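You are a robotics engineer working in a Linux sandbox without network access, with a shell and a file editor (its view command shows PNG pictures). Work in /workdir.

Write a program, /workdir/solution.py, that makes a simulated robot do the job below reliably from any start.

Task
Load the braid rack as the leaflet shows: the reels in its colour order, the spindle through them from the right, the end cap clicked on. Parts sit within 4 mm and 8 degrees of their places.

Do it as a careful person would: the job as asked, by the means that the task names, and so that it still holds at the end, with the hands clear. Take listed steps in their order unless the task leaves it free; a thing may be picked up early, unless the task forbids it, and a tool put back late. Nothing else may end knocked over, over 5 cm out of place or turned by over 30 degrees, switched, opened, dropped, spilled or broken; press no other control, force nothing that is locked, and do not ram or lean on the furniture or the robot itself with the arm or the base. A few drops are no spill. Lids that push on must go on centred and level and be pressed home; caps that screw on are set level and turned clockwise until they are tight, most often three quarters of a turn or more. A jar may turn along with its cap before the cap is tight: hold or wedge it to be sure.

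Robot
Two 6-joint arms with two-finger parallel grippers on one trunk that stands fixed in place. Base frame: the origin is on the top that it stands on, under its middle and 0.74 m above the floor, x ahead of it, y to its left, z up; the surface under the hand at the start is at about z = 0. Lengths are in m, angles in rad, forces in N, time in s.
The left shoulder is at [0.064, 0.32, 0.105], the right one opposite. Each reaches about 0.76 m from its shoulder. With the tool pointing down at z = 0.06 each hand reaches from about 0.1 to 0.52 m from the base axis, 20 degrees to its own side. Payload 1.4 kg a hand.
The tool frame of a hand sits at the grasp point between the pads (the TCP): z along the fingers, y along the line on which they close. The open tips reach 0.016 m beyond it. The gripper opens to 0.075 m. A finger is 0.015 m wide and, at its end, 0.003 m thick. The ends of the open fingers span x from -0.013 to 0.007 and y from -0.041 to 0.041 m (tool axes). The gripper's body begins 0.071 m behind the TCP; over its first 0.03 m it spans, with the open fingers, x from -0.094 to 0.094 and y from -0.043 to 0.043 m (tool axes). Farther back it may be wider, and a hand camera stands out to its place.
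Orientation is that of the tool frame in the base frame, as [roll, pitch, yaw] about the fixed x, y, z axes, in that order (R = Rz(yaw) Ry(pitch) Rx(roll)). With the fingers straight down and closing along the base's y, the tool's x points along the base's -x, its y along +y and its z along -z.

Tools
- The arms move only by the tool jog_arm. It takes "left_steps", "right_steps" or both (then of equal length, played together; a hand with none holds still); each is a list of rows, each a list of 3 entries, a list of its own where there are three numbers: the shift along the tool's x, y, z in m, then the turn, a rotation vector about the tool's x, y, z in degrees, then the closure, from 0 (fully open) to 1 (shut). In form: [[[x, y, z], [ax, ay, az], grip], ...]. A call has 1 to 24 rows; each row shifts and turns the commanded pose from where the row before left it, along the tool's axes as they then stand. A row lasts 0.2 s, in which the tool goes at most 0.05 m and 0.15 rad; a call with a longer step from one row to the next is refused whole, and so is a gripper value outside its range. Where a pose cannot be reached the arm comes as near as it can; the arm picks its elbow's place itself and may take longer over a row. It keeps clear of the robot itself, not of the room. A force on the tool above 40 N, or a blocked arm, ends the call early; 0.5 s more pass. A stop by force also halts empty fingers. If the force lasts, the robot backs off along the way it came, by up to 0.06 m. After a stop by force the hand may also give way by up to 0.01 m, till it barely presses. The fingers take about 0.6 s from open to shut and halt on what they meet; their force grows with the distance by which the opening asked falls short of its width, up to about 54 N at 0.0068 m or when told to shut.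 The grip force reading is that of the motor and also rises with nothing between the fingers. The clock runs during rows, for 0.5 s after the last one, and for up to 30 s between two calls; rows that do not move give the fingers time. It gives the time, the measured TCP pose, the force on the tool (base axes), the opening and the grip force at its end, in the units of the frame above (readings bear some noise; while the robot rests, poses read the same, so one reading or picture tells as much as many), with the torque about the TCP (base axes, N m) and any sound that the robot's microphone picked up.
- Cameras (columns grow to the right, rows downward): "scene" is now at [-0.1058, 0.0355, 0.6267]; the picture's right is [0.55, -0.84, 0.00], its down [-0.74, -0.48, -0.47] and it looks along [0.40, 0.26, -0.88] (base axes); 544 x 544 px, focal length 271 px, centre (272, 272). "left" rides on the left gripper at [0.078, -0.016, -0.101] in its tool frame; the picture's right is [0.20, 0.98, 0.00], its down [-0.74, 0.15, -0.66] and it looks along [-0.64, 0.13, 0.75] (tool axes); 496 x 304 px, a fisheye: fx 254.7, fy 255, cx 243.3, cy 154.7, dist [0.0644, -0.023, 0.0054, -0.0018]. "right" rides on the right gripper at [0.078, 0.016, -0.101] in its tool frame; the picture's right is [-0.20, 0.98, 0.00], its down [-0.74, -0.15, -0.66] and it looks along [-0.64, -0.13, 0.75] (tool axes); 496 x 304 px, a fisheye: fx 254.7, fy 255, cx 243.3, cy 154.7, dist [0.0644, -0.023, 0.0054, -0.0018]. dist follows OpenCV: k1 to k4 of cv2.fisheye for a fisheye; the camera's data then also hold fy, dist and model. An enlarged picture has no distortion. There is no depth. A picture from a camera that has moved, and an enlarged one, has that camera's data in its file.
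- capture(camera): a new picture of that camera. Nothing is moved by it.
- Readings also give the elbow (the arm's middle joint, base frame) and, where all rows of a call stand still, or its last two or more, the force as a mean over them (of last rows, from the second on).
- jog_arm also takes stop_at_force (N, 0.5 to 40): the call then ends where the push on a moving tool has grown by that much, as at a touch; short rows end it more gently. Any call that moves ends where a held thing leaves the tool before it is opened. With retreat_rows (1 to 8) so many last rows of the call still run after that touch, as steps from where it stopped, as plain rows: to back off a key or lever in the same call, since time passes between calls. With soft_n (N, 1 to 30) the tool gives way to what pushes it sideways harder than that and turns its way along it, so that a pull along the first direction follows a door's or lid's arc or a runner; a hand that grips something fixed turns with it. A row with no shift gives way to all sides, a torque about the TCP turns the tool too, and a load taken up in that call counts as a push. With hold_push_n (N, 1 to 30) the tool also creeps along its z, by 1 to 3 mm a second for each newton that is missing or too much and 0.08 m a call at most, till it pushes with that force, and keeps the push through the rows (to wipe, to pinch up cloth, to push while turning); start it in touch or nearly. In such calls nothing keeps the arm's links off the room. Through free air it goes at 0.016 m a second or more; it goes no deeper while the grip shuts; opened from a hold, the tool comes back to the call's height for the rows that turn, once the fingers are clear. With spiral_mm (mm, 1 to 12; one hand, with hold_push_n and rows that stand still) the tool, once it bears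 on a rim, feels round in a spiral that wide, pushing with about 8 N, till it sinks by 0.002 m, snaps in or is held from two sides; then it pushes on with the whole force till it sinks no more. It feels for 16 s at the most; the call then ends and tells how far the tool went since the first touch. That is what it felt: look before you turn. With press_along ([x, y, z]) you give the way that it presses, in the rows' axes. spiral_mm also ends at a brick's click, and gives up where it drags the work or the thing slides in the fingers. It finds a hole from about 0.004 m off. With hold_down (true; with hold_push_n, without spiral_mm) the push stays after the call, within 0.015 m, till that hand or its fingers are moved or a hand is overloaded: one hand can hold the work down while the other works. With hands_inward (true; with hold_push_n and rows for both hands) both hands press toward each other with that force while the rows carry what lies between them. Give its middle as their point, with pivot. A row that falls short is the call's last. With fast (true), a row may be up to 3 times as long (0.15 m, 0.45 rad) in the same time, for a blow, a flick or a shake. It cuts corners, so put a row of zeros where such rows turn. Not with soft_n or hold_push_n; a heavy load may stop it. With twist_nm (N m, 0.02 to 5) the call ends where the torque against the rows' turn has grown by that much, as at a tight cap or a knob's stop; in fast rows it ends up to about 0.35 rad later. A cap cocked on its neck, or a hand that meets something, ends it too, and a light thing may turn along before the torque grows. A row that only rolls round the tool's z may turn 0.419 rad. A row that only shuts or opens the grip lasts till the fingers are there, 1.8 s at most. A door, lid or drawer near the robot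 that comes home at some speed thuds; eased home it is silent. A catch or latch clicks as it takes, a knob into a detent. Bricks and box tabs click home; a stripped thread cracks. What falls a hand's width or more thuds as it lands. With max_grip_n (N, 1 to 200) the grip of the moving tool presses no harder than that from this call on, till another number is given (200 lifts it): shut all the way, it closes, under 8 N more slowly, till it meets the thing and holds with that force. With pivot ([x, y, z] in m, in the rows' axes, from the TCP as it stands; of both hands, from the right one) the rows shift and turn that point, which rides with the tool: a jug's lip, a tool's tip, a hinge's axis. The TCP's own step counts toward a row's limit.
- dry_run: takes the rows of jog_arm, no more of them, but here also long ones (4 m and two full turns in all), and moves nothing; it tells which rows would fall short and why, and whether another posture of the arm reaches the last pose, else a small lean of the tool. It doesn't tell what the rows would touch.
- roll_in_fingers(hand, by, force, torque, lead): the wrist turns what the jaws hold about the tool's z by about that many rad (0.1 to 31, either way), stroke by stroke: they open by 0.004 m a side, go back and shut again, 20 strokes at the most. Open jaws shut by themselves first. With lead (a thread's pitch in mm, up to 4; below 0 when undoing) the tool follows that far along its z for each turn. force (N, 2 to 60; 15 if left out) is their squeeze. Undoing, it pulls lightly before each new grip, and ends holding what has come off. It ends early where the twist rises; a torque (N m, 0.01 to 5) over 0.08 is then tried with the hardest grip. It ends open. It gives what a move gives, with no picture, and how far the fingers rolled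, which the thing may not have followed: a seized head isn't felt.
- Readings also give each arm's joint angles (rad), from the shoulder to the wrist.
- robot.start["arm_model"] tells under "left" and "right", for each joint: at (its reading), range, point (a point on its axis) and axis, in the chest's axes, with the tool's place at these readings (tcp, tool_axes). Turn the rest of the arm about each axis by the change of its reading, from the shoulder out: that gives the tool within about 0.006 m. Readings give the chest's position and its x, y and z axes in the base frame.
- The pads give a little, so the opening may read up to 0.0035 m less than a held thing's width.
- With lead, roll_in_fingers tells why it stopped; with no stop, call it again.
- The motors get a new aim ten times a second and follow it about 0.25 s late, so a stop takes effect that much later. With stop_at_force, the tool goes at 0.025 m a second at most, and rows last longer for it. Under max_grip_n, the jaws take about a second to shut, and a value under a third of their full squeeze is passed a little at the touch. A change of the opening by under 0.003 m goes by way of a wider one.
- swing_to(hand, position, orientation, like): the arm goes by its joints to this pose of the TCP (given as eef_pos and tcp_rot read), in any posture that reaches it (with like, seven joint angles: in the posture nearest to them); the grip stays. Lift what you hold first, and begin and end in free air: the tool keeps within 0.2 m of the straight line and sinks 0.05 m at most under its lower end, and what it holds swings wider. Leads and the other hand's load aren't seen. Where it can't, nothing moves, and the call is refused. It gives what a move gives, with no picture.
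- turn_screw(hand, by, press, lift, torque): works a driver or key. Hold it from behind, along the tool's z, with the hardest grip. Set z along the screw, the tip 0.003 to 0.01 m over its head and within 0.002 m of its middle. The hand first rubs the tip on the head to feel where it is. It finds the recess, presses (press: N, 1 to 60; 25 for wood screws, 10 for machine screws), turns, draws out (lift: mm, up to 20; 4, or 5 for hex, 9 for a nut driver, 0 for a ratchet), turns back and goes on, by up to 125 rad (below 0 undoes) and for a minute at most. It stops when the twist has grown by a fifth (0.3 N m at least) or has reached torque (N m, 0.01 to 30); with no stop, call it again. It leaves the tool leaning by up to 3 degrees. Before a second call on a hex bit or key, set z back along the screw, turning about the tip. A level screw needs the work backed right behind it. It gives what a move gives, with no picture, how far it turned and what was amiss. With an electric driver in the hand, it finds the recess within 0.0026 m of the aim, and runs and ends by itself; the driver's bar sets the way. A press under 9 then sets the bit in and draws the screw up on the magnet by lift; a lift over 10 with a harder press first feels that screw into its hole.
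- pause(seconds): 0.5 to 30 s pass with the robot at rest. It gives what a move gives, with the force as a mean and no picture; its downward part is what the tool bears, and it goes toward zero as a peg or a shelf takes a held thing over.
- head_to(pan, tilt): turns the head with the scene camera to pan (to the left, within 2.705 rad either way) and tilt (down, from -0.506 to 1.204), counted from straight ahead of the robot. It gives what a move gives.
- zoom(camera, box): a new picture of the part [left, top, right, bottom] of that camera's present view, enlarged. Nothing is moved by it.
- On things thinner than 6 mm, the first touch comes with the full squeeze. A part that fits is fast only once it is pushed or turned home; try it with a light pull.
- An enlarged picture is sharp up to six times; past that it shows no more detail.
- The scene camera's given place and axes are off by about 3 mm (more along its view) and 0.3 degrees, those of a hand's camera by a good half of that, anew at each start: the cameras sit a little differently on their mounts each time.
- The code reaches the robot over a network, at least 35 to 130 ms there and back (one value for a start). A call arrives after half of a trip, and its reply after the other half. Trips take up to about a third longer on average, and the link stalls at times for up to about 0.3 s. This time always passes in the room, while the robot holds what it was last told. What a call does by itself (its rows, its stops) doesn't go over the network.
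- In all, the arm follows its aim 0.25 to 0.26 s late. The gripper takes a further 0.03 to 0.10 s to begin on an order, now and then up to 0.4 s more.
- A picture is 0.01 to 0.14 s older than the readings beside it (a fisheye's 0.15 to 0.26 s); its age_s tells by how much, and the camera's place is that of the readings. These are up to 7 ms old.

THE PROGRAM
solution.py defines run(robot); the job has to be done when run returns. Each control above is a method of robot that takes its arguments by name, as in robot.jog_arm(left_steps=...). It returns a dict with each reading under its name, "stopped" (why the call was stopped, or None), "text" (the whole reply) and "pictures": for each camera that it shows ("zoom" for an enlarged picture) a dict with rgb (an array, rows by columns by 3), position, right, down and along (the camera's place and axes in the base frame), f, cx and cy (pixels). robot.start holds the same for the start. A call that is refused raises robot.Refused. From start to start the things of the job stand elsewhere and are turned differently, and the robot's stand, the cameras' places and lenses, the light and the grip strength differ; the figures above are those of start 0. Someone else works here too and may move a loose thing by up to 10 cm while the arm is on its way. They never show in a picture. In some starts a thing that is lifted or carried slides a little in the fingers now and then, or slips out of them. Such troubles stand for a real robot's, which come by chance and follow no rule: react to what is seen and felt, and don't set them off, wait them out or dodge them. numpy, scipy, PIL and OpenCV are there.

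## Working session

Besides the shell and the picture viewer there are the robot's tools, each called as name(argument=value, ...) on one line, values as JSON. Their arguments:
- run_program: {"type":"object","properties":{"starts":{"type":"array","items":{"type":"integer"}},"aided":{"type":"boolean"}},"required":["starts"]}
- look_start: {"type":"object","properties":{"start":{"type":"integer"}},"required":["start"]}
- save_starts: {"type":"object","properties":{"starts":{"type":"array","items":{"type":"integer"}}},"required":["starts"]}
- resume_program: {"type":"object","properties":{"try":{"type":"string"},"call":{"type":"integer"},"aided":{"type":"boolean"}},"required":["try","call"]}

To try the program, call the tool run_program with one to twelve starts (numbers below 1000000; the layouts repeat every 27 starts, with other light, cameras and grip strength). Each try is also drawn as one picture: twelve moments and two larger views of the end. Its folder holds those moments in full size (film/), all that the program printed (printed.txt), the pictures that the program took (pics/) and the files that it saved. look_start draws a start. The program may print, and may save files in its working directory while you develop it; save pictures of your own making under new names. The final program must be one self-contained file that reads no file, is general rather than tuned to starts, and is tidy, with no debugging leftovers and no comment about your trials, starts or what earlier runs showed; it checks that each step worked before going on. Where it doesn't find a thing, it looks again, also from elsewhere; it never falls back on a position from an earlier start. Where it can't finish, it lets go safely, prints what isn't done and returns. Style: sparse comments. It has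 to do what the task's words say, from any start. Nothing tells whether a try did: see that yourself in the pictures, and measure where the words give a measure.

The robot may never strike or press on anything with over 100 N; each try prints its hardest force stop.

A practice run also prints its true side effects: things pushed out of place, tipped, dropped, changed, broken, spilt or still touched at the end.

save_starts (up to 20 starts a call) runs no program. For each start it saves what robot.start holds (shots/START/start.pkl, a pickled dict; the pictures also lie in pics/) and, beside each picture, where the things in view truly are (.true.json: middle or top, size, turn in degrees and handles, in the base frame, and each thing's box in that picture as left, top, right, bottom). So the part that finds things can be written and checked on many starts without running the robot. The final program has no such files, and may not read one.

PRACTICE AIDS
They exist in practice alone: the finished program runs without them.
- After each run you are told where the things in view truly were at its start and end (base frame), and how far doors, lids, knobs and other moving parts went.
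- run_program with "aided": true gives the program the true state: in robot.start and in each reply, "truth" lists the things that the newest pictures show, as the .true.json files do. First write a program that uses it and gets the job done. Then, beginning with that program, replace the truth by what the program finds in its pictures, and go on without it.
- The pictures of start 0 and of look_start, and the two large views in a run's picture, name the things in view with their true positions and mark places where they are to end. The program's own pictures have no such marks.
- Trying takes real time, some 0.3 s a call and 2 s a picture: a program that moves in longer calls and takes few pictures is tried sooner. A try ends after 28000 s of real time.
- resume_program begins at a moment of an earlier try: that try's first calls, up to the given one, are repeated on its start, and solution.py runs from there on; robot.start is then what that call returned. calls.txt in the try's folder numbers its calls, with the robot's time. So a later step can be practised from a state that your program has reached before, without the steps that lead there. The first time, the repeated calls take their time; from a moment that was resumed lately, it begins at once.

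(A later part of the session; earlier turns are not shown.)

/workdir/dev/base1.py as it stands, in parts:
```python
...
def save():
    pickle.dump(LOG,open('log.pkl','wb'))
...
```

run_program(starts=[200,202,203,204,205,206,207,208,209,210,211,212])

```text
start 200: the program ran to its end; ended at 580 s after 341 calls; force stops 0; side effects: none; picture: runs/039_start200/film.png
truly, at the start (base frame, m): braid reel middle [0.289, 0.475, 0.041], turned 145.0 degrees; braid reel middle [0.289, 0.64, 0.041], turned 145.0 degrees; braid reel middle [0.289, 0.42, 0.041], turned 145.0 degrees; braid reel middle [0.289, 0.585, 0.041], turned 145.0 degrees; braid reel middle [0.289, 0.53, 0.041], turned 145.0 degrees; steel spindle middle [0.154, 0.025, 0.037], turned -83.0 degrees; end cap middle [0.154, 0.45, 0.033], turned 90.0 degrees; fabric bolt middle [0.414, -0.31, 0.02], turned -89.0 degrees; fabric bolt middle [0.414, 0.81, 0.02], turned -91.0 degrees; braid board middle [0.239, 0.25, 0.02], turned -90.0 degrees; braid rack middle [0.259, 0.25, 0.046], turned -90.0 degrees
truly, at the end (base frame, m): braid reel middle [0.259, 0.313, 0.057], turned -180.0 degrees; braid reel middle [0.259, 0.282, 0.057], turned -180.0 degrees; braid reel middle [0.259, 0.251, 0.057], turned 0.0 degrees; braid reel middle [0.259, 0.22, 0.057], turned -180.0 degrees; braid reel middle [0.259, 0.189, 0.057], turned 0.0 degrees; steel spindle middle [0.259, 0.244, 0.057], turned 0.0 degrees; end cap middle [0.258, 0.353, 0.057], turned 164.0 degrees; fabric bolt middle [0.414, -0.31, 0.02], turned -89.0 degrees; braid leaflet middle [0.486, 0.366, 0.133], turned -86.0 degrees; braid rack middle [0.259, 0.25, 0.046], turned -90.0 degrees; braid board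 middle [0.239, 0.25, 0.02], turned -90.0 degrees; fabric bolt middle [0.414, 0.81, 0.02], turned -91.0 degrees

start 202: the program ran to its end; ended at 641 s after 402 calls; force stops 0; side effects: none; picture: runs/039_start202/film.png
truly, at the start (base frame, m): braid reel middle [0.289, 0.475, 0.041], turned 145.0 degrees; braid reel middle [0.289, 0.64, 0.041], turned 145.0 degrees; braid reel middle [0.289, 0.42, 0.041], turned 145.0 degrees; braid reel middle [0.289, 0.585, 0.041], turned 145.0 degrees; braid reel middle [0.289, 0.53, 0.041], turned 145.0 degrees; steel spindle middle [0.154, 0.025, 0.037], turned -83.0 degrees; end cap middle [0.154, 0.45, 0.033], turned 90.0 degrees; fabric bolt middle [0.414, -0.31, 0.02], turned -89.0 degrees; fabric bolt middle [0.414, 0.81, 0.02], turned -91.0 degrees; braid board middle [0.239, 0.25, 0.02], turned -90.0 degrees; braid rack middle [0.259, 0.25, 0.046], turned -90.0 degrees
truly, at the end (base frame, m): braid reel middle [0.259, 0.314, 0.057], turned -180.0 degrees; braid reel middle [0.259, 0.283, 0.057], turned 0.0 degrees; braid reel middle [0.259, 0.252, 0.057], turned -180.0 degrees; braid reel middle [0.259, 0.221, 0.057], turned 0.0 degrees; braid reel middle [0.259, 0.189, 0.057], turned 0.0 degrees; steel spindle middle [0.259, 0.246, 0.057], turned 180.0 degrees; end cap middle [0.259, 0.355, 0.057], turned 180.0 degrees; fabric bolt middle [0.414, -0.31, 0.02], turned -89.0 degrees; braid rack middle [0.259, 0.251, 0.046], turned -90.0 degrees; braid board middle [0.239, 0.25, 0.02], turned -90.0 degrees; braid leaflet middle [0.53, 0.332, 0.133], turned -79.0 degrees; fabric bolt middle [0.414, 0.81, 0.02], turned -91.0 degrees

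start 203: the program ran to its end; ended at 606 s after 360 calls; force stops 0; side effects: none; picture: runs/039_start203/film.png
truly, at the start (base frame, m): braid reel middle [0.289, 0.475, 0.041], turned 145.0 degrees; braid reel middle [0.289, 0.64, 0.041], turned 145.0 degrees; braid reel middle [0.289, 0.42, 0.041], turned 145.0 degrees; braid reel middle [0.289, 0.585, 0.041], turned 145.0 degrees; braid reel middle [0.289, 0.53, 0.041], turned 145.0 degrees; steel spindle middle [0.154, 0.025, 0.037], turned -83.0 degrees; end cap middle [0.154, 0.45, 0.033], turned 90.0 degrees; fabric bolt middle [0.414, -0.31, 0.02], turned -89.0 degrees; fabric bolt middle [0.414, 0.81, 0.02], turned -91.0 degrees; braid board middle [0.239, 0.25, 0.02], turned -90.0 degrees; braid rack middle [0.259, 0.25, 0.046], turned -90.0 degrees
truly, at the end (base frame, m): braid reel middle [0.259, 0.314, 0.057], turned -180.0 degrees; braid reel middle [0.259, 0.283, 0.057], turned 0.0 degrees; braid reel middle [0.259, 0.252, 0.057], turned -180.0 degrees; braid reel middle [0.259, 0.22, 0.057], turned -180.0 degrees; braid reel middle [0.259, 0.189, 0.057], turned 0.0 degrees; steel spindle middle [0.259, 0.246, 0.057], turned -179.0 degrees; end cap middle [0.258, 0.354, 0.057], turned -180.0 degrees; fabric bolt middle [0.414, -0.31, 0.02], turned -89.0 degrees; braid rack middle [0.259, 0.251, 0.046], turned -90.0 degrees; braid board middle [0.239, 0.25, 0.02], turned -90.0 degrees; braid leaflet middle [0.532, 0.301, 0.133], turned -82.0 degrees; fabric bolt middle [0.414, 0.81, 0.02], turned -91.0 degrees

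start 204: the program ran to its end; ended at 606 s after 360 calls; force stops 0; side effects: none; picture: runs/039_start204/film.png
truly, at the start (base frame, m): braid reel middle [0.289, 0.475, 0.041], turned 145.0 degrees; braid reel middle [0.289, 0.64, 0.041], turned 145.0 degrees; braid reel middle [0.289, 0.42, 0.041], turned 145.0 degrees; braid reel middle [0.289, 0.585, 0.041], turned 145.0 degrees; braid reel middle [0.289, 0.53, 0.041], turned 145.0 degrees; steel spindle middle [0.154, 0.025, 0.037], turned -83.0 degrees; end cap middle [0.154, 0.45, 0.033], turned 90.0 degrees; fabric bolt middle [0.414, -0.31, 0.02], turned -89.0 degrees; fabric bolt middle [0.414, 0.81, 0.02], turned -91.0 degrees; braid leaflet middle [0.523, 0.119, 0.133], turned -92.0 degrees
truly, at the end (base frame, m): braid reel middle [0.259, 0.314, 0.057], turned -178.0 degrees; braid reel middle [0.259, 0.282, 0.057], turned -179.0 degrees; braid reel middle [0.259, 0.252, 0.057], turned -180.0 degrees; braid reel middle [0.259, 0.22, 0.057], turned -180.0 degrees; braid reel middle [0.259, 0.188, 0.057], turned -180.0 degrees; steel spindle middle [0.26, 0.245, 0.057], turned -180.0 degrees; end cap middle [0.26, 0.354, 0.057], turned 179.0 degrees; fabric bolt middle [0.414, -0.31, 0.02], turned -89.0 degrees; braid rack middle [0.259, 0.251, 0.046], turned -90.0 degrees; braid board middle [0.239, 0.25, 0.02], turned -90.0 degrees; fabric bolt middle [0.414, 0.81, 0.02], turned -91.0 degrees

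start 205: the program ran to its end; ended at 591 s after 361 calls; force stops 0; side effects: none; picture: runs/039_start205/film.png
truly, at the start (base frame, m): braid reel middle [0.289, 0.475, 0.041], turned 145.0 degrees; braid reel middle [0.289, 0.64, 0.041], turned 145.0 degrees; braid reel middle [0.289, 0.42, 0.041], turned 145.0 degrees; braid reel middle [0.289, 0.585, 0.041], turned 145.0 degrees; braid reel middle [0.289, 0.53, 0.041], turned 145.0 degrees; steel spindle middle [0.154, 0.025, 0.037], turned -83.0 degrees; end cap middle [0.154, 0.45, 0.033], turned 90.0 degrees; fabric bolt middle [0.414, -0.31, 0.02], turned -89.0 degrees; fabric bolt middle [0.414, 0.81, 0.02], turned -91.0 degrees
truly, at the end (base frame, m): braid reel middle [0.259, 0.314, 0.057], turned 0.0 degrees; braid reel middle [0.259, 0.283, 0.057], turned -180.0 degrees; braid reel middle [0.259, 0.252, 0.057], turned -180.0 degrees; braid reel middle [0.26, 0.221, 0.057], turned -180.0 degrees; braid reel middle [0.26, 0.189, 0.057], turned -180.0 degrees; steel spindle middle [0.26, 0.246, 0.057], turned 180.0 degrees; end cap middle [0.26, 0.354, 0.057], turned 179.0 degrees; fabric bolt middle [0.414, -0.31, 0.02], turned -89.0 degrees; braid rack middle [0.259, 0.251, 0.046], turned -90.0 degrees; braid board middle [0.239, 0.25, 0.02], turned -90.0 degrees; braid leaflet middle [0.514, 0.346, 0.133], turned -93.0 degrees; fabric bolt middle [0.414, 0.81, 0.02], turned -91.0 degrees

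start 206: the program ran to its end; ended at 630 s after 364 calls; force stops 0; side effects: none; picture: runs/039_start206/film.png
truly, at the start (base frame, m): braid reel middle [0.289, 0.475, 0.041], turned 145.0 degrees; braid reel middle [0.289, 0.64, 0.041], turned 145.0 degrees; braid reel middle [0.289, 0.42, 0.041], turned 145.0 degrees; braid reel middle [0.289, 0.585, 0.041], turned 145.0 degrees; braid reel middle [0.289, 0.53, 0.041], turned 145.0 degrees; steel spindle middle [0.154, 0.025, 0.037], turned -83.0 degrees; end cap middle [0.154, 0.45, 0.033], turned 90.0 degrees; fabric bolt middle [0.414, -0.31, 0.02], turned -89.0 degrees; fabric bolt middle [0.414, 0.81, 0.02], turned -91.0 degrees; braid board middle [0.239, 0.25, 0.02], turned -90.0 degrees; braid rack middle [0.259, 0.25, 0.046], turned -90.0 degrees
truly, at the end (base frame, m): braid reel middle [0.259, 0.314, 0.057], turned 0.0 degrees; braid reel middle [0.259, 0.283, 0.057], turned -180.0 degrees; braid reel middle [0.259, 0.252, 0.057], turned -180.0 degrees; braid reel middle [0.259, 0.221, 0.057], turned 0.0 degrees; braid reel middle [0.259, 0.19, 0.057], turned -180.0 degrees; steel spindle middle [0.26, 0.246, 0.057], turned -180.0 degrees; end cap middle [0.26, 0.354, 0.057], turned 3.0 degrees; fabric bolt middle [0.414, -0.31, 0.02], turned -89.0 degrees; braid rack middle [0.259, 0.251, 0.046], turned -90.0 degrees; braid board middle [0.239, 0.25, 0.02], turned -90.0 degrees; fabric bolt middle [0.414, 0.81, 0.02], turned -91.0 degrees
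it is not where it was pick<pick<fetch<thr

start 207: the program ran to its end; ended at 656 s after 410 calls; force stops 0; side effects: none; picture: runs/039_start207/film.png
truly, at the start (base frame, m): braid reel middle [0.289, 0.475, 0.041], turned 145.0 degrees; braid reel middle [0.289, 0.64, 0.041], turned 145.0 degrees; braid reel middle [0.289, 0.42, 0.041], turned 145.0 degrees; braid reel middle [0.289, 0.585, 0.041], turned 145.0 degrees; braid reel middle [0.289, 0.53, 0.041], turned 145.0 degrees; steel spindle middle [0.154, 0.025, 0.037], turned -83.0 degrees; end cap middle [0.154, 0.45, 0.033], turned 90.0 degrees; fabric bolt middle [0.414, -0.31, 0.02], turned -89.0 degrees; fabric bolt middle [0.414, 0.81, 0.02], turned -91.0 degrees; braid board middle [0.239, 0.25, 0.02], turned -90.0 degrees; braid rack middle [0.259, 0.25, 0.046], turned -90.0 degrees
truly, at the end (base frame, m): braid reel middle [0.259, 0.314, 0.057], turned 0.0 degrees; braid reel middle [0.259, 0.283, 0.057], turned -180.0 degrees; braid reel middle [0.259, 0.251, 0.057], turned -180.0 degrees; braid reel middle [0.259, 0.22, 0.057], turned -180.0 degrees; braid reel middle [0.259, 0.19, 0.057], turned -180.0 degrees; steel spindle middle [0.26, 0.246, 0.057], turned 0.0 degrees; end cap middle [0.26, 0.355, 0.057], turned 179.0 degrees; fabric bolt middle [0.414, -0.31, 0.02], turned -89.0 degrees; braid rack middle [0.259, 0.251, 0.046], turned -90.0 degrees; braid board middle [0.239, 0.25, 0.02], turned -90.0 degrees; braid leaflet middle [0.508, 0.34, 0.133], turned -84.0 degrees; fabric bolt middle [0.414, 0.81, 0.02], turned -91.0 degrees

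start 208: the program ran to its end; ended at 600 s after 360 calls; force stops 0; side effects: none; picture: runs/039_start208/film.png
truly, at the start (base frame, m): braid reel middle [0.289, 0.475, 0.041], turned 145.0 degrees; braid reel middle [0.289, 0.64, 0.041], turned 145.0 degrees; braid reel middle [0.289, 0.42, 0.041], turned 145.0 degrees; braid reel middle [0.289, 0.585, 0.041], turned 145.0 degrees; braid reel middle [0.289, 0.53, 0.041], turned 145.0 degrees; steel spindle middle [0.154, 0.025, 0.037], turned -83.0 degrees; end cap middle [0.154, 0.45, 0.033], turned 90.0 degrees; fabric bolt middle [0.414, -0.31, 0.02], turned -89.0 degrees; fabric bolt middle [0.414, 0.81, 0.02], turned -91.0 degrees; braid board middle [0.239, 0.25, 0.02], turned -90.0 degrees; braid rack middle [0.259, 0.25, 0.046], turned -90.0 degrees
truly, at the end (base frame, m): braid reel middle [0.259, 0.314, 0.057], turned -179.0 degrees; braid reel middle [0.259, 0.283, 0.057], turned 0.0 degrees; braid reel middle [0.259, 0.252, 0.057], turned -179.0 degrees; braid reel middle [0.259, 0.22, 0.057], turned -179.0 degrees; braid reel middle [0.26, 0.188, 0.057], turned 0.0 degrees; steel spindle middle [0.26, 0.246, 0.057], turned -179.0 degrees; end cap middle [0.259, 0.354, 0.057], turned -180.0 degrees; fabric bolt middle [0.414, -0.31, 0.02], turned -89.0 degrees; braid rack middle [0.259, 0.251, 0.046], turned -90.0 degrees; braid board middle [0.239, 0.25, 0.02], turned -90.0 degrees; braid leaflet middle [0.513, 0.309, 0.133], turned -101.0 degrees; fabric bolt middle [0.414, 0.81, 0.02], turned -91.0 degrees

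start 209: the program ran to its end; ended at 610 s after 360 calls; force stops 0; side effects: none; picture: runs/039_start209/film.png
truly, at the start (base frame, m): braid reel middle [0.289, 0.475, 0.041], turned 145.0 degrees; braid reel middle [0.289, 0.64, 0.041], turned 145.0 degrees; braid reel middle [0.289, 0.42, 0.041], turned 145.0 degrees; braid reel middle [0.289, 0.585, 0.041], turned 145.0 degrees; braid reel middle [0.289, 0.53, 0.041], turned 145.0 degrees; steel spindle middle [0.154, 0.025, 0.037], turned -83.0 degrees; end cap middle [0.154, 0.45, 0.033], turned 90.0 degrees; fabric bolt middle [0.414, -0.31, 0.02], turned -89.0 degrees; fabric bolt middle [0.414, 0.81, 0.02], turned -91.0 degrees; braid board middle [0.239, 0.25, 0.02], turned -90.0 degrees; braid rack middle [0.259, 0.25, 0.046], turned -90.0 degrees
truly, at the end (base frame, m): braid reel middle [0.26, 0.314, 0.057], turned 180.0 degrees; braid reel middle [0.26, 0.282, 0.057], turned 0.0 degrees; braid reel middle [0.26, 0.251, 0.057], turned 180.0 degrees; braid reel middle [0.26, 0.22, 0.057], turned 0.0 degrees; braid reel middle [0.26, 0.189, 0.057], turned -36.0 degrees; steel spindle middle [0.26, 0.245, 0.057], turned -180.0 degrees; end cap middle [0.26, 0.353, 0.057], turned 178.0 degrees; fabric bolt middle [0.414, -0.31, 0.02], turned -89.0 degrees; braid rack middle [0.26, 0.251, 0.046], turned -90.0 degrees; braid board middle [0.239, 0.25, 0.02], turned -90.0 degrees; fabric bolt middle [0.414, 0.81, 0.02], turned -91.0 degrees; braid leaflet middle [0.555, 0.265, 0.133], turned -92.0 degrees

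start 210: the program ran to its end; ended at 574 s after 347 calls; force stops 0; side effects: none; picture: runs/039_start210/film.png
truly, at the start (base frame, m): braid reel middle [0.289, 0.475, 0.041], turned 145.0 degrees; braid reel middle [0.289, 0.64, 0.041], turned 145.0 degrees; braid reel middle [0.289, 0.42, 0.041], turned 145.0 degrees; braid reel middle [0.289, 0.585, 0.041], turned 145.0 degrees; braid reel middle [0.289, 0.53, 0.041], turned 145.0 degrees; steel spindle middle [0.154, 0.025, 0.037], turned -83.0 degrees; end cap middle [0.154, 0.45, 0.033], turned 90.0 degrees; fabric bolt middle [0.414, -0.31, 0.02], turned -89.0 degrees; fabric bolt middle [0.414, 0.81, 0.02], turned -91.0 degrees; braid board middle [0.239, 0.25, 0.02], turned -90.0 degrees; braid rack middle [0.259, 0.25, 0.046], turned -90.0 degrees
truly, at the end (base frame, m): braid reel middle [0.259, 0.314, 0.057], turned 0.0 degrees; braid reel middle [0.259, 0.283, 0.057], turned 0.0 degrees; braid reel middle [0.259, 0.252, 0.057], turned -180.0 degrees; braid reel middle [0.259, 0.221, 0.057], turned 0.0 degrees; braid reel middle [0.259, 0.189, 0.057], turned -180.0 degrees; steel spindle middle [0.259, 0.246, 0.057], turned -180.0 degrees; end cap middle [0.259, 0.355, 0.057], turned 127.0 degrees; fabric bolt middle [0.414, -0.31, 0.02], turned -89.0 degrees; braid rack middle [0.259, 0.251, 0.046], turned -90.0 degrees; braid board middle [0.239, 0.25, 0.02], turned -90.0 degrees; fabric bolt middle [0.414, 0.81, 0.02], turned -91.0 degrees; braid leaflet middle [0.554, 0.244, 0.133], turned -87.0 degrees

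start 211: the program ran to its end; ended at 605 s after 368 calls; force stops 0; side effects: none; picture: runs/039_start211/film.png
truly, at the start (base frame, m): braid reel middle [0.289, 0.475, 0.041], turned 145.0 degrees; braid reel middle [0.289, 0.64, 0.041], turned 145.0 degrees; braid reel middle [0.289, 0.42, 0.041], turned 145.0 degrees; braid reel middle [0.289, 0.585, 0.041], turned 145.0 degrees; braid reel middle [0.289, 0.53, 0.041], turned 145.0 degrees; steel spindle middle [0.154, 0.025, 0.037], turned -83.0 degrees; end cap middle [0.154, 0.45, 0.033], turned 90.0 degrees; fabric bolt middle [0.414, -0.31, 0.02], turned -89.0 degrees; fabric bolt middle [0.414, 0.81, 0.02], turned -91.0 degrees; braid board middle [0.239, 0.25, 0.02], turned -90.0 degrees; braid rack middle [0.259, 0.25, 0.046], turned -90.0 degrees
truly, at the end (base frame, m): braid reel middle [0.259, 0.314, 0.057], turned -180.0 degrees; braid reel middle [0.259, 0.282, 0.057], turned 0.0 degrees; braid reel middle [0.259, 0.251, 0.057], turned -180.0 degrees; braid reel middle [0.259, 0.22, 0.057], turned -180.0 degrees; braid reel middle [0.259, 0.19, 0.057], turned 0.0 degrees; steel spindle middle [0.26, 0.246, 0.057], turned -180.0 degrees; end cap middle [0.259, 0.354, 0.057], turned 1.0 degrees; fabric bolt middle [0.414, -0.31, 0.02], turned -89.0 degrees; braid rack middle [0.259, 0.251, 0.046], turned -90.0 degrees; braid board middle [0.239, 0.25, 0.02], turned -90.0 degrees; fabric bolt middle [0.414, 0.81, 0.02], turned -91.0 degrees; braid leaflet middle [0.529, 0.249, 0.133], turned -78.0 degrees

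start 212: the program ran to its end; ended at 621 s after 391 calls; force stops 0; side effects: none; picture: runs/039_start212/film.png
truly, at the start (base frame, m): braid reel middle [0.289, 0.475, 0.041], turned 145.0 degrees; braid reel middle [0.289, 0.64, 0.041], turned 145.0 degrees; braid reel middle [0.289, 0.42, 0.041], turned 145.0 degrees; braid reel middle [0.289, 0.585, 0.041], turned 145.0 degrees; braid reel middle [0.289, 0.53, 0.041], turned 145.0 degrees; steel spindle middle [0.154, 0.025, 0.037], turned -83.0 degrees; end cap middle [0.154, 0.45, 0.033], turned 90.0 degrees; fabric bolt middle [0.414, -0.31, 0.02], turned -89.0 degrees; fabric bolt middle [0.414, 0.81, 0.02], turned -91.0 degrees
truly, at the end (base frame, m): braid reel middle [0.259, 0.314, 0.057], turned -180.0 degrees; braid reel middle [0.259, 0.283, 0.057], turned -180.0 degrees; braid reel middle [0.259, 0.252, 0.057], turned -180.0 degrees; braid reel middle [0.259, 0.22, 0.057], turned -180.0 degrees; braid reel middle [0.259, 0.19, 0.057], turned -180.0 degrees; steel spindle middle [0.259, 0.246, 0.057], turned 180.0 degrees; end cap middle [0.26, 0.355, 0.057], turned 179.0 degrees; fabric bolt middle [0.414, -0.31, 0.02], turned -89.0 degrees; braid rack middle [0.259, 0.251, 0.046], turned -90.0 degrees; braid board middle [0.239, 0.25, 0.02], turned -90.0 degrees; fabric bolt middle [0.414, 0.81, 0.02], turned -91.0 degrees; braid leaflet middle [0.524, 0.237, 0.133], turned -92.0 degrees
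```

```bash
cd /workdir; cp solution.py sol_full_debug039.py; cat > dev/sum.sh <<'P'
#!/bin/sh
for d in /workdir/runs/$1_start*; do echo -n "${d##*start}: "; /workdir/dev/sg.sh ${d##*/} 0 100000 'TROUBLE|####|snap' | sed 's/##### checkpoint //; s/ call [0-9]*//; s/!!.*heard: //' | cut -c1-50 | tr '\n' ' '; echo; done
P
chmod +x dev/sum.sh; dev/sum.sh 039; ls runs/039_start209/film | tail -3; ls runs/039_start209/ | grep cap.jpg | tail -1
```

```text
200: 45:red 103:yellow 154:green 212:blue 269:pink 327:spindle 421:cap 483:snap'] 
202: 43:red 102:yellow 159:green 218:blue 275:pink 335:spindle 510:cap 574:snap'] 
203: 43:red 98:yellow 152:green 208:blue 275:pink 337:spindle 440:cap 504:snap'] 
204: 43:red 97:yellow 154:green 216:blue 278:pink 340:spindle 435:cap 503:snap'] 
205: 45:red 103:yellow 163:green 221:blue 281:pink 349:spindle 440:cap 507:snap'] 
206: 45:red 99:yellow 160:green 218:blue 273:pink 337:spindle 344:TROUBLE it is not where it was pick<pick<fetch 440:cap 515:snap'] 
207: 43:red 106:yellow 161:green 217:blue 275:pink 329:spindle 526:cap 583:snap'] 
208: 45:red 106:yellow 165:green 220:blue 282:pink 338:spindle 439:cap 509:snap'] 
209: 43:red 100:yellow 161:green 222:blue 277:pink 332:spindle 433:cap 498:snap'] 
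210: 43:red 103:yellow 163:green 219:blue 278:pink 336:spindle 435:cap 493:snap'] 
211: 43:red 104:yellow 169:green 233:blue 293:pink 355:spindle 442:cap 511:snap'] 
212: 43:red 102:yellow 164:green 223:blue 280:pink 343:spindle 474:cap 546:snap'] 
09_400s.png
10_493s.png
11_610s.png
fit180_cap.jpg
```

```bash
cd /workdir; dev/sg.sh 039_start206 337 352;  f() { grep -E '^[0-9]+ t' $1 | sed -E 's/ t[0-9.]+ ([lr]) / \1 /; s/<[a-z_<]*//; s/\]\[[^]]*\] F/] F/; s/ gap.*//; s/  +/ /g'; }; for s in 202 207; do echo == $s; awk '/checkpoint spindle/{p=1} /checkpoint cap/{p=0} p' runs/039_start$s/log.txt > /tmp/l.txt; grep -E 'slide<thread|nudge' /tmp/l.txt > /tmp/l2.txt; f /tmp/l2.txt | head -42; done; python3 - <<'P'
from PIL import Image
a=Image.open('/workdir/runs/039_start209/film/11_610s.png'); print(a.size)
import glob
b=Image.open(sorted(glob.glob('/workdir/runs/039_start209/fit*_spindle.jpg'))[-1]).resize((600,600))
c=a.crop((200,220,360,380)).resize((600,600),Image.LANCZOS)
m=Image.new('RGB',(1200,600)); m.paste(b,(0,0)); m.paste(c,(600,0)); m.save('/workdir/m.png')
P
```

```text
337:##### checkpoint spindle call 233
338:234 l travel<park tcp[256.9 498.8 134.6] lag[0.8 -3.2 0.6] F[-0.9 -0.5 -0.3] gap 74.6
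339:PLAN base 1.6 of 688 in 0.3s grip [0 -99 -4] z [0 46.9 -88.3] y [-100 0 0] [0.0, 0.0, 0.0]
340:PICK spindle [424 231 37.5] ax[-1.9 0.1] tool z [24.4 46.3 -85.2] y [-96.5 3.2 -25.9]
341:237 r travel<go_over<pick tcp[416.9 125.8 135.7] lag[-2.2 -2 -4.3] F[-0.3 0.4 0.8] gap 45.9
342:fit130 spindle call238 share 0.21 sup 36 d[8.2 -3.9 -1 0.6 0 0.4] at [432.1 226.9 36.4] ax[-1.5 0.6]
343:fit131 spindle call238 share 0.22 sup 36 d[-0.1 0.8 0.4 -0.4 -0 -0.1] at [431.9 227.7 36.9] ax[-1.6 0.2]
344:TROUBLE it is not where it was pick<pick<fetch<thread_spindle
345:239 r let_go tcp[417.3 125.3 135.1] lag[-2.5 -1.4 -3.7] F[0.2 -0.8 0.7] gap 45.9
346:fit132 spindle call240 share 0.24 sup 35 d[11.1 -9.4 -4.8 5.2 0 1.9] at [434.7 221.3 32.7] ax[-0 5.2]
347:fit133 spindle call240 share 0.25 sup 36 d[0.1 -0.7 -0.4 0.3 -0 0.1] at [434.9 220.6 32.3] ax[0.1 5.5]
348:fit134 spindle call242 share 0.46 sup 75 d[12.5 22.8 -13.9 -0 -0.2 -179.8] at [432.8 42.4 19.4] ax[178.2 0.1]
349:fit135 spindle call242 share 0.46 sup 75 d[-0.1 0 -0.1 -0 -0 0] at [432.9 42.3 19.3] ax[178.2 0.1]
350:fit136 spindle call243 share 0.51 sup 82 d[0.7 26.1 1.8 -0 0.7 -179.9] at [423.2 154.1 35.2] ax[178.1 -0.4]
351:fit137 spindle call243 share 0.51 sup 82 d[0 0.1 0 -0.1 -0 0.1] at [423.2 154 35.2] ax[178.2 -0.5]
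352:fit138 spindle call244 share 0.70 sup 114 d[-0.4 1.9 1.4 -0.1 0 1.8] at [153.3 23.9 34.8] ax[-0.2 -0.1]
== 202
262 r nudge tcp[259.4 -56.4 59.4] lag[2.1 2.4 1.6] F[-1.3 -1. -1.7]
263 r nudge tcp[261.6 -56.1 59.9] lag[1. 2.1 1.1] F[-1.8 -1.6 -1.1]
266 r nudge tcp[261. -55.1 57.3] lag[1.6 1.5 0.6] F[-0.6 -0.7 -0.4]
267 r nudge tcp[260.5 -55. 55. ] lag[1.7 1.7 1.2] F[-1.2 -1.3 -1.3]
270 r nudge tcp[262.3 -54.6 57. ] lag[-0. 1.2 2.1] F[-0.1 0.5 -1.7]
271 r nudge tcp[261.6 -54. 58.6] lag[-0.2 0.5 1.5] F[ 1.5 1.3 -0.4]
272 r slide tcp[259.5 -51.4 58.3] lag[1.5 3.7 2. ] F[-0.8 -4.1 0.2]
273 r slide tcp[258.4 -51.2 56.4] lag[2.8 8.4 3.9] F[-0.8 -6. -0.6]
274 r slide tcp[259.6 -53.5 56. ] lag[1. 4.6 4. ] F[ 1.4 0.6 -1.2]
282 r nudge tcp[263.2 -60.8 54.4] lag[-0. -0.1 0.6] F[-0.7 -0.4 -0.8]
283 r nudge tcp[262.9 -61.2 53.1] lag[0.7 0.1 0.8] F[-0.4 -1.2 -0.6]
286 r nudge tcp[263.4 -61.1 53.1] lag[0.2 0.6 1.2] F[-1.3 -1.5 -1.8]
287 r nudge tcp[263.9 -60.5 53.7] lag[ 0.3 -0.3 1.2] F[-1.4 -0.5 -2.2]
290 r slide tcp[263.3 -57.2 52.9] lag[0.7 1.3 1.9] F[-2.1 -1.6 -1.4]
291 r slide tcp[261.9 -53.3 52.7] lag[1.9 2.5 2.1] F[-1.1 -2.7 -0.3]
292 r slide tcp[261.3 -52.2 52.3] lag[3.1 7.1 2.8] F[-1.1 -5. 0. ]
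293 r slide tcp[260.4 -51.5 51. ] lag[ 4. 11.5 4.1] F[-1. -6.1 -0.2]
294 r slide tcp[263.2 -53.3 52.4] lag[0.8 3.9 2.4] F[ 1. 0.9 -0.1]
303 r nudge tcp[261.2 -57.8 55.7] lag[0.1 0.5 0.3] F[-1.9 -1.8 -1.1]
304 r nudge tcp[261.2 -57.8 55.8] lag[-0.4 0.5 -0.4] F[-0.5 -1.1 -1.6]
307 r nudge tcp[260.6 -58. 53.4] lag[-0.8 0.8 -0.7] F[-0.1 -0.5 -0.7]
308 r nudge tcp[261.1 -58. 50.9] lag[-0.8 0.5 0.9] F[-1.3 -0.4 -1.9]
311 r nudge tcp[260.4 -57.9 56. ] lag[-0.4 0.3 1.4] F[ 1. 1.1 -0.8]
312 r nudge tcp[260.5 -56.6 57.3] lag[-0.5 -0.9 1.5] F[-0.7 -0.1 -1.7]
313 r slide tcp[259. -53. 58.4] lag[0.9 0.6 0.4] F[ 1.2 0. -0.9]
314 r slide tcp[257.6 -50.7 57.9] lag[1.9 3. 0.8] F[-1.8 -3.2 -0.9]
315 r slide tcp[257.8 -45.8 57.7] lag[1.5 2.9 1. ] F[ 0. -2.1 -0.3]
316 r slide tcp[258.1 -43.4 57.6] lag[1.2 3.1 1.1] F[-0.8 -1.7 -2. ]
317 r slide tcp[260.5 -32. 60.7] lag[-0.2 2.4 1.1] F[-1. -1.5 -2.9]
318 r slide tcp[258.6 -22.2 61.8] lag[1.1 2.7 1.4] F[-0.9 -1.7 -2. ]
320 r slide tcp[259.3 -12.4 62.5] lag[1. 2.4 0.4] F[-1.6 -1.7 -0.9]
321 r slide tcp[259.6 -2.1 61.8] lag[0.6 2.2 1.2] F[-1.4 -1.3 -1.8]
322 r slide tcp[258.5 7.4 61.7] lag[1.5 2.4 1.1] F[-1.5 -1.8 -1.7]
324 r slide tcp[259.4 18.9 62.3] lag[1. 1.3 0.7] F[-1.1 -1.8 -0.9]
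325 r slide tcp[259.1 28.4 62.4] lag[1.3 1.9 0.5] F[-1. -2. -0.6]
326 r slide tcp[259.7 39.6 62.5] lag[0.6 0.8 0.3] F[-1.4 -2.9 -0.3]
328 r slide tcp[259.5 48.1 62.6] lag[ 0.5 1.8 -0.1] F[-1. -1.9 -1.4]
329 r slide tcp[259.7 58.5 62.6] lag[ 0.2 1.5 -0.3] F[-0.9 -2.1 -0.6]
330 r slide tcp[259.4 68.1 62.4] lag[ 0.3 2. -0.4] F[-1.2 -2. -1.5]
332 r slide tcp[259.7 78.3 61.8] lag[ 0. 1.5 -0.2] F[-1.2 -2.9 -1.3]
333 r slide tcp[259.5 89.2 62.3] lag[ 0.1 0.8 -0.6] F[-2.4 -2.2 -1.1]
334 r slide tcp[259.4 100.4 62.5] lag[ 0.2 -0.3 -1. ] F[-0.5 -2.1 -2.5]
== 207
256 r nudge tcp[259.4 -62.6 66.1] lag[4.1 2.4 2. ] F[-1.8 -1.2 -0.8]
257 r nudge tcp[262. -61.3 65.9] lag[2.8 1.1 1.7] F[-2. -0.9 -1.3]
260 r slide tcp[262.7 -57.2 66.8] lag[2.1 1.9 1. ] F[-1.7 -1.4 -1.6]
261 r slide tcp[262.5 -53.7 65.4] lag[2.2 3.5 2.4] F[-1.9 -3.7 -0.7]
262 r slide tcp[262.7 -51.9 64.5] lag[2.7 7.3 3.5] F[-1.5 -3.8 -0.3]
263 r slide tcp[261.6 -51.4 63.5] lag[ 3.7 11.9 4.4] F[-0.9 -5.1 -0.9]
264 r slide tcp[263.4 -54.1 65.4] lag[1.5 5. 2.3] F[ 0.5 0.8 -0.8]
273 r nudge tcp[260.2 -59.2 63. ] lag[ 1.4 -0.6 0.1] F[-0.7 -0.8 -0.7]
274 r nudge tcp[261.3 -61. 61.1] lag[1.9 1.2 0.5] F[-0.6 -0.6 -0.9]
277 r nudge tcp[261.6 -60.1 61.1] lag[1.9 0.4 0.7] F[-1.1 -0.7 -1.3]
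280 r nudge tcp[261.8 -59.5 61.5] lag[ 2. -0.2 0.9] F[-1.3 -0.6 -1.3]
281 r slide tcp[263.3 -55.9 61.4] lag[1. 0.9 1.1] F[-1.5 -0.9 -1.1]
282 r slide tcp[261.1 -52.6 60.6] lag[3.2 2.7 1.9] F[-2.2 -2.1 -1.5]
283 r slide tcp[260.7 -52.3 60. ] lag[3.6 7.5 2.5] F[-0.9 -4.6 -0.9]
284 r slide tcp[259.3 -51.8 59. ] lag[ 5. 12. 3.5] F[-0.3 -6.1 -0.2]
285 r slide tcp[262.7 -54.7 59.4] lag[1.5 5. 2.9] F[1.2 1. 0.5]
294 r nudge tcp[259.5 -58.9 64.5] lag[ 2. -0.1 0.3] F[-1.5 -1.2 -2. ]
295 r nudge tcp[259.6 -59.8 63.7] lag[2. 0.8 0.8] F[-0.4 -0.8 -1.2]
298 r nudge tcp[259.5 -59.5 63.8] lag[2.4 0.9 1.1] F[-0.8 -1. -0.7]
299 r nudge tcp[260.8 -59.1 63.3] lag[1.6 0.5 1.9] F[-1.8 -1.3 -1.7]
302 r slide tcp[261.4 -55. 63.8] lag[1.3 1.6 1.2] F[-0.7 -1.1 -1.7]
303 r slide tcp[260.8 -52.6 64.1] lag[1.9 4.2 0.9] F[-1.9 -3.9 -0.9]
304 r slide tcp[259.2 -52.1 63.5] lag[3.5 8.8 1.5] F[-0.9 -4.8 -0.1]
305 r slide tcp[259.5 -53.8 63.3] lag[2.2 4.4 1.6] F[ 0.7 1.9 -0.6]
316 r nudge tcp[260.9 -56.5 67.7] lag[1.2 0.3 1.3] F[-1.4 -1.4 -1.4]
317 r nudge tcp[262.3 -55.9 68.3] lag[-0.1 0. 0.3] F[-0.4 -0.3 -1.3]
320 r nudge tcp[261.2 -56. 65.1] lag[1. 0. 0.1] F[ 0.3 -1.1 -1.2]
321 r nudge tcp[261.9 -56.5 65. ] lag[ 0.3 0.7 -0.6] F[-0.3 0.7 -0.9]
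324 r nudge tcp[262.1 -56.5 65.4] lag[-0.1 0.9 0.7] F[-0.5 -0.4 -1.4]
325 r nudge tcp[261. -56.4 66.4] lag[0.8 0.8 1.5] F[0.5 0.7 0.1]
326 r slide tcp[260.7 -52.7 67.6] lag[1.2 2. 0.3] F[-0.9 -2.3 -1.6]
327 r slide tcp[259.9 -48. 67.1] lag[2. 2.3 0.9] F[-0.8 -1.7 -1.6]
328 r slide tcp[259.5 -43.8 67.5] lag[2.4 2.4 0.5] F[-0.3 -1.2 -1.2]
329 r slide tcp[258.4 -32.8 67.6] lag[2.8 0.8 0.5] F[ 0. -0.7 -0.8]
330 r slide tcp[259. -22.3 68.1] lag[2.2 0.3 0.2] F[ 0.7 0.5 -0.1]
332 r slide tcp[260.5 -13. 68.6] lag[ 1.4 0.5 -0.3] F[-1.8 -1.9 -1.2]
333 r slide tcp[259. -3.8 68. ] lag[2.3 1.3 0.2] F[-1.1 -2.8 -0.7]
334 r slide tcp[259. 6.8 68. ] lag[2.3 0.7 0.3] F[-0.1 -1. 0.3]
336 r slide tcp[261.1 17.5 67.6] lag[0.6 0.3 0.7] F[-1.9 -3. -0.3]
337 r slide tcp[260.9 27.1 67.6] lag[0. 0.8 1.1] F[-0.9 -2.1 -1.2]
338 r slide tcp[259.9 38.3 68.2] lag[ 0.2 -0.3 1. ] F[-0.7 -2.7 -1.5]
340 r slide tcp[258.2 48.7 69. ] lag[ 1.2 -1.2 -0.2] F[-0.8 -2.7 -1.9]
(640, 400)
```

View /workdir/m.png

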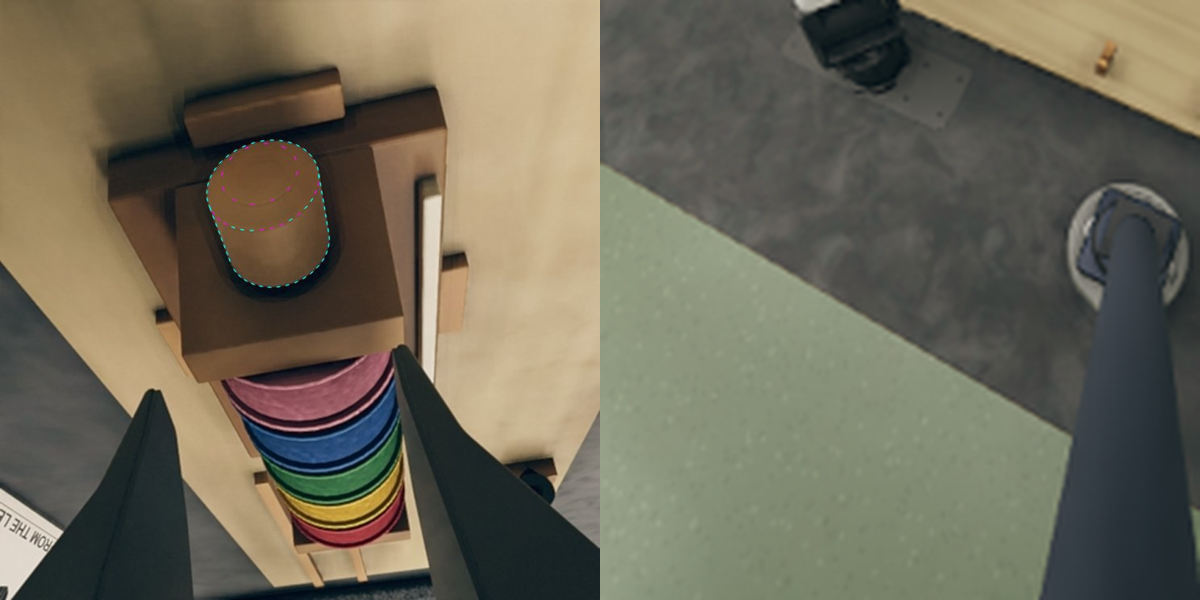

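```bash
cd /workdir; dev/sg.sh 039_start206 0 30 'spindle'; for d in runs/03[79]_start*; do echo -n "${d##*/}: "; grep -E 'fit[0-9]+ spindle .*seek' $d/log.txt | sed -E 's/.*share ([0-9.]+) sup ([0-9]+).* at \[ *([-0-9.]+) +([-0-9.]+).*/ \1(\3)/' | tr -d '\n'; echo; done
```

```text
7:fit006 spindle call11 share 0.67 sup 68 d[2 11.1 4.1 0.1 0 0.1] at [423.9 231 37.5] ax[-1.9 0.1]
8:fit007 spindle call11 share 0.67 sup 67 d[0 0 -0 0 -0 -0] at [424 231 37.5] ax[-1.9 0.1]
037_start101:  0.70(150.9) 0.70(150.8)
037_start102:  0.72(154.6) 0.72(154.6)
037_start103:  0.67(153.3) 0.67(153.3)
037_start108:  0.65(160.7) 0.65(160.6)
037_start12:  0.68(155.) 0.68(154.9)
037_start13:  0.66(153.4) 0.66(153.4)
037_start17:  0.68(156.6) 0.68(156.5)
037_start18:  0.66(156.8) 0.66(156.7)
037_start200:  0.65(154.6) 0.65(154.5)
037_start201:  0.72(156.4) 0.72(156.3)
037_start5:  0.68(157.9) 0.68(157.8)
037_start8:  0.68(157.6) 0.68(157.6)
039_start200:  0.65(154.6) 0.65(154.5)
039_start202:  0.71(155.4) 0.71(155.4)
039_start203:  0.68(159.9) 0.68(159.9)
039_start204:  0.69(157.5) 0.69(157.5)
039_start205:  0.67(152.1) 0.67(152.1)
039_start206:  0.67(423.9) 0.67(424.) 0.46(432.8) 0.46(432.9) 0.51(423.2) 0.51(423.2) 0.70(153.3) 0.71(153.2)
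039_start207:  0.70(155.5) 0.70(155.4)
039_start208:  0.70(154.8) 0.70(154.8)
039_start209:  0.73(154.4) 0.73(154.4)
039_start210:  0.72(154.6) 0.72(154.5)
039_start211:  0.67(157.5) 0.67(157.5)
039_start212:  0.68(154.2) 0.68(154.1)
```

```bash
cd /workdir; python3 - <<'P'
from PIL import Image
m=Image.new('RGB',(1500,500))
for i,f in enumerate(['039_start206/fit007','039_start206/fit137','039_start206/fit139']):
    m.paste(Image.open(f'/workdir/runs/{f}_spindle.jpg').resize((500,500)),(500*i,0))
m.save('/workdir/m.png')
P
dev/sg.sh 039_start207 0 14 'fit'
```

```text
0:fit001 rack call2 share 0.82 sup 508 d[0 16 10.6 -0 -0.2 2.2] at [258.6 250 20.6] ax[0.2 -0]
1:fit002 rack call2 share 0.83 sup 509 d[0 0 -0 0 -0 0] at [258.6 250 20.6] ax[0.2 -0]
3:fit003 rack call5 share 0.79 sup 397 d[8.3 -2.9 -9.1 -0.9 -1 1.1] at [267 247.1 11.5] ax[1.3 -0.9]
5:fit004 rack call7 share 0.78 sup 337 d[-0.5 2.4 -1.4 0.2 0 0.2] at [258.1 252.4 19.2] ax[0.4 0.2]
6:fit005 other call8 share 0.89 sup 73 d[-0.9 -0.6 -0.6 0.2 -0 -0.1] at [258.6 49.7 128] ax[89.5 -0.3]
7:fit006 spindle call11 share 0.70 sup 114 d[-1 -1.5 0.8 0.5 0 -1.6] at [155.5 24.4 43.4] ax[0.4 0.5]
8:fit007 spindle call11 share 0.70 sup 114 d[-0.1 0.1 0.2 -0 -0 -0] at [155.4 24.5 43.6] ax[0.4 0.5]
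11:fit008 rack call15 share 0.77 sup 436 d[-2.3 -0.3 -10.6 -0.2 2 1.7] at [256.4 249.7 10] ax[1.8 -0.2]
13:fit009 rack call17 share 0.81 sup 263 d[-0.2 3.2 0 0.7 0.2 -0.5] at [258.4 253.2 20.6] ax[-0.3 0.7]
14:fit010 other call18 share 0.93 sup 77 d[-0.1 -0.4 -1.5 -0.1 0 0.1] at [258.8 267.3 145.1] ax[89.9 -1.5]
```

View /workdir/m.png

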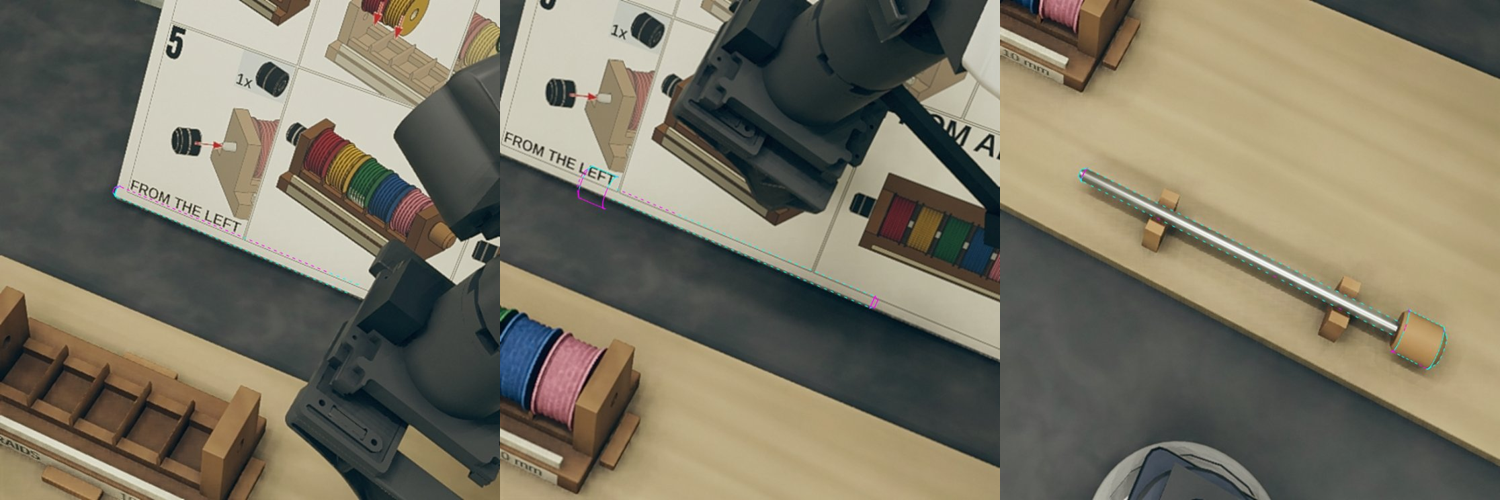

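```bash
cd /workdir; grep -n "def loadfit" -A16 dev/util.py; head -12 dev/util.py
```

```text
45:def loadfit(d,n):
46-    p=pickle.load(open(f'/workdir/runs/{d}/fit{n:03d}.pkl','rb'));vs=[]
47-    for w in p['views']:
48-        zs=[int(l.split()[0]) for l in open(f'/workdir/runs/{d}/calls.txt') if l.strip().endswith('zoom')];fs=sorted(glob.glob(f'/workdir/runs/{d}/pics/*_zoom.png'),key=lambda f:int(f.split('/')[-1].split('_')[0]))
49-        v=View(loadpic(fs[zs.index(w['call'])-len(zs)]));v=v.shrunk(w['size']/v.size);v.pose=w['pose'];v.screens=[(SH[s] if s in SH else Shape() if s is None else hand_shape(s),T,m) for s,T,m in w['screens']];vs.append(v)
50-    return p,vs
import json,pickle,glob,sys,os
from PIL import Image
for _f in ('p1_geom','p2_vision','p3_arm'): exec(open(f'/workdir/dev/{_f}.py').read())
np.set_printoptions(precision=2,suppress=True,linewidth=180)
def loadpic(f):
    f=f.replace('.png','');c=json.load(open(f+'.json'));c={k:np.array(v) if isinstance(v,list) else v for k,v in c.items()}
    c['rgb']=np.array(Image.open(f+'.png').convert('RGB'));return c
def draw(view,items,scale=2,gamma=0.8):
    im=cv2.resize((255*(view.rgb/255.)**gamma).astype(np.uint8),None,fx=scale,fy=scale,interpolation=cv2.INTER_CUBIC)
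    for shape,T in items:
        P,uv,n=view.outline(shape,T)
        if not len(P): continue
```

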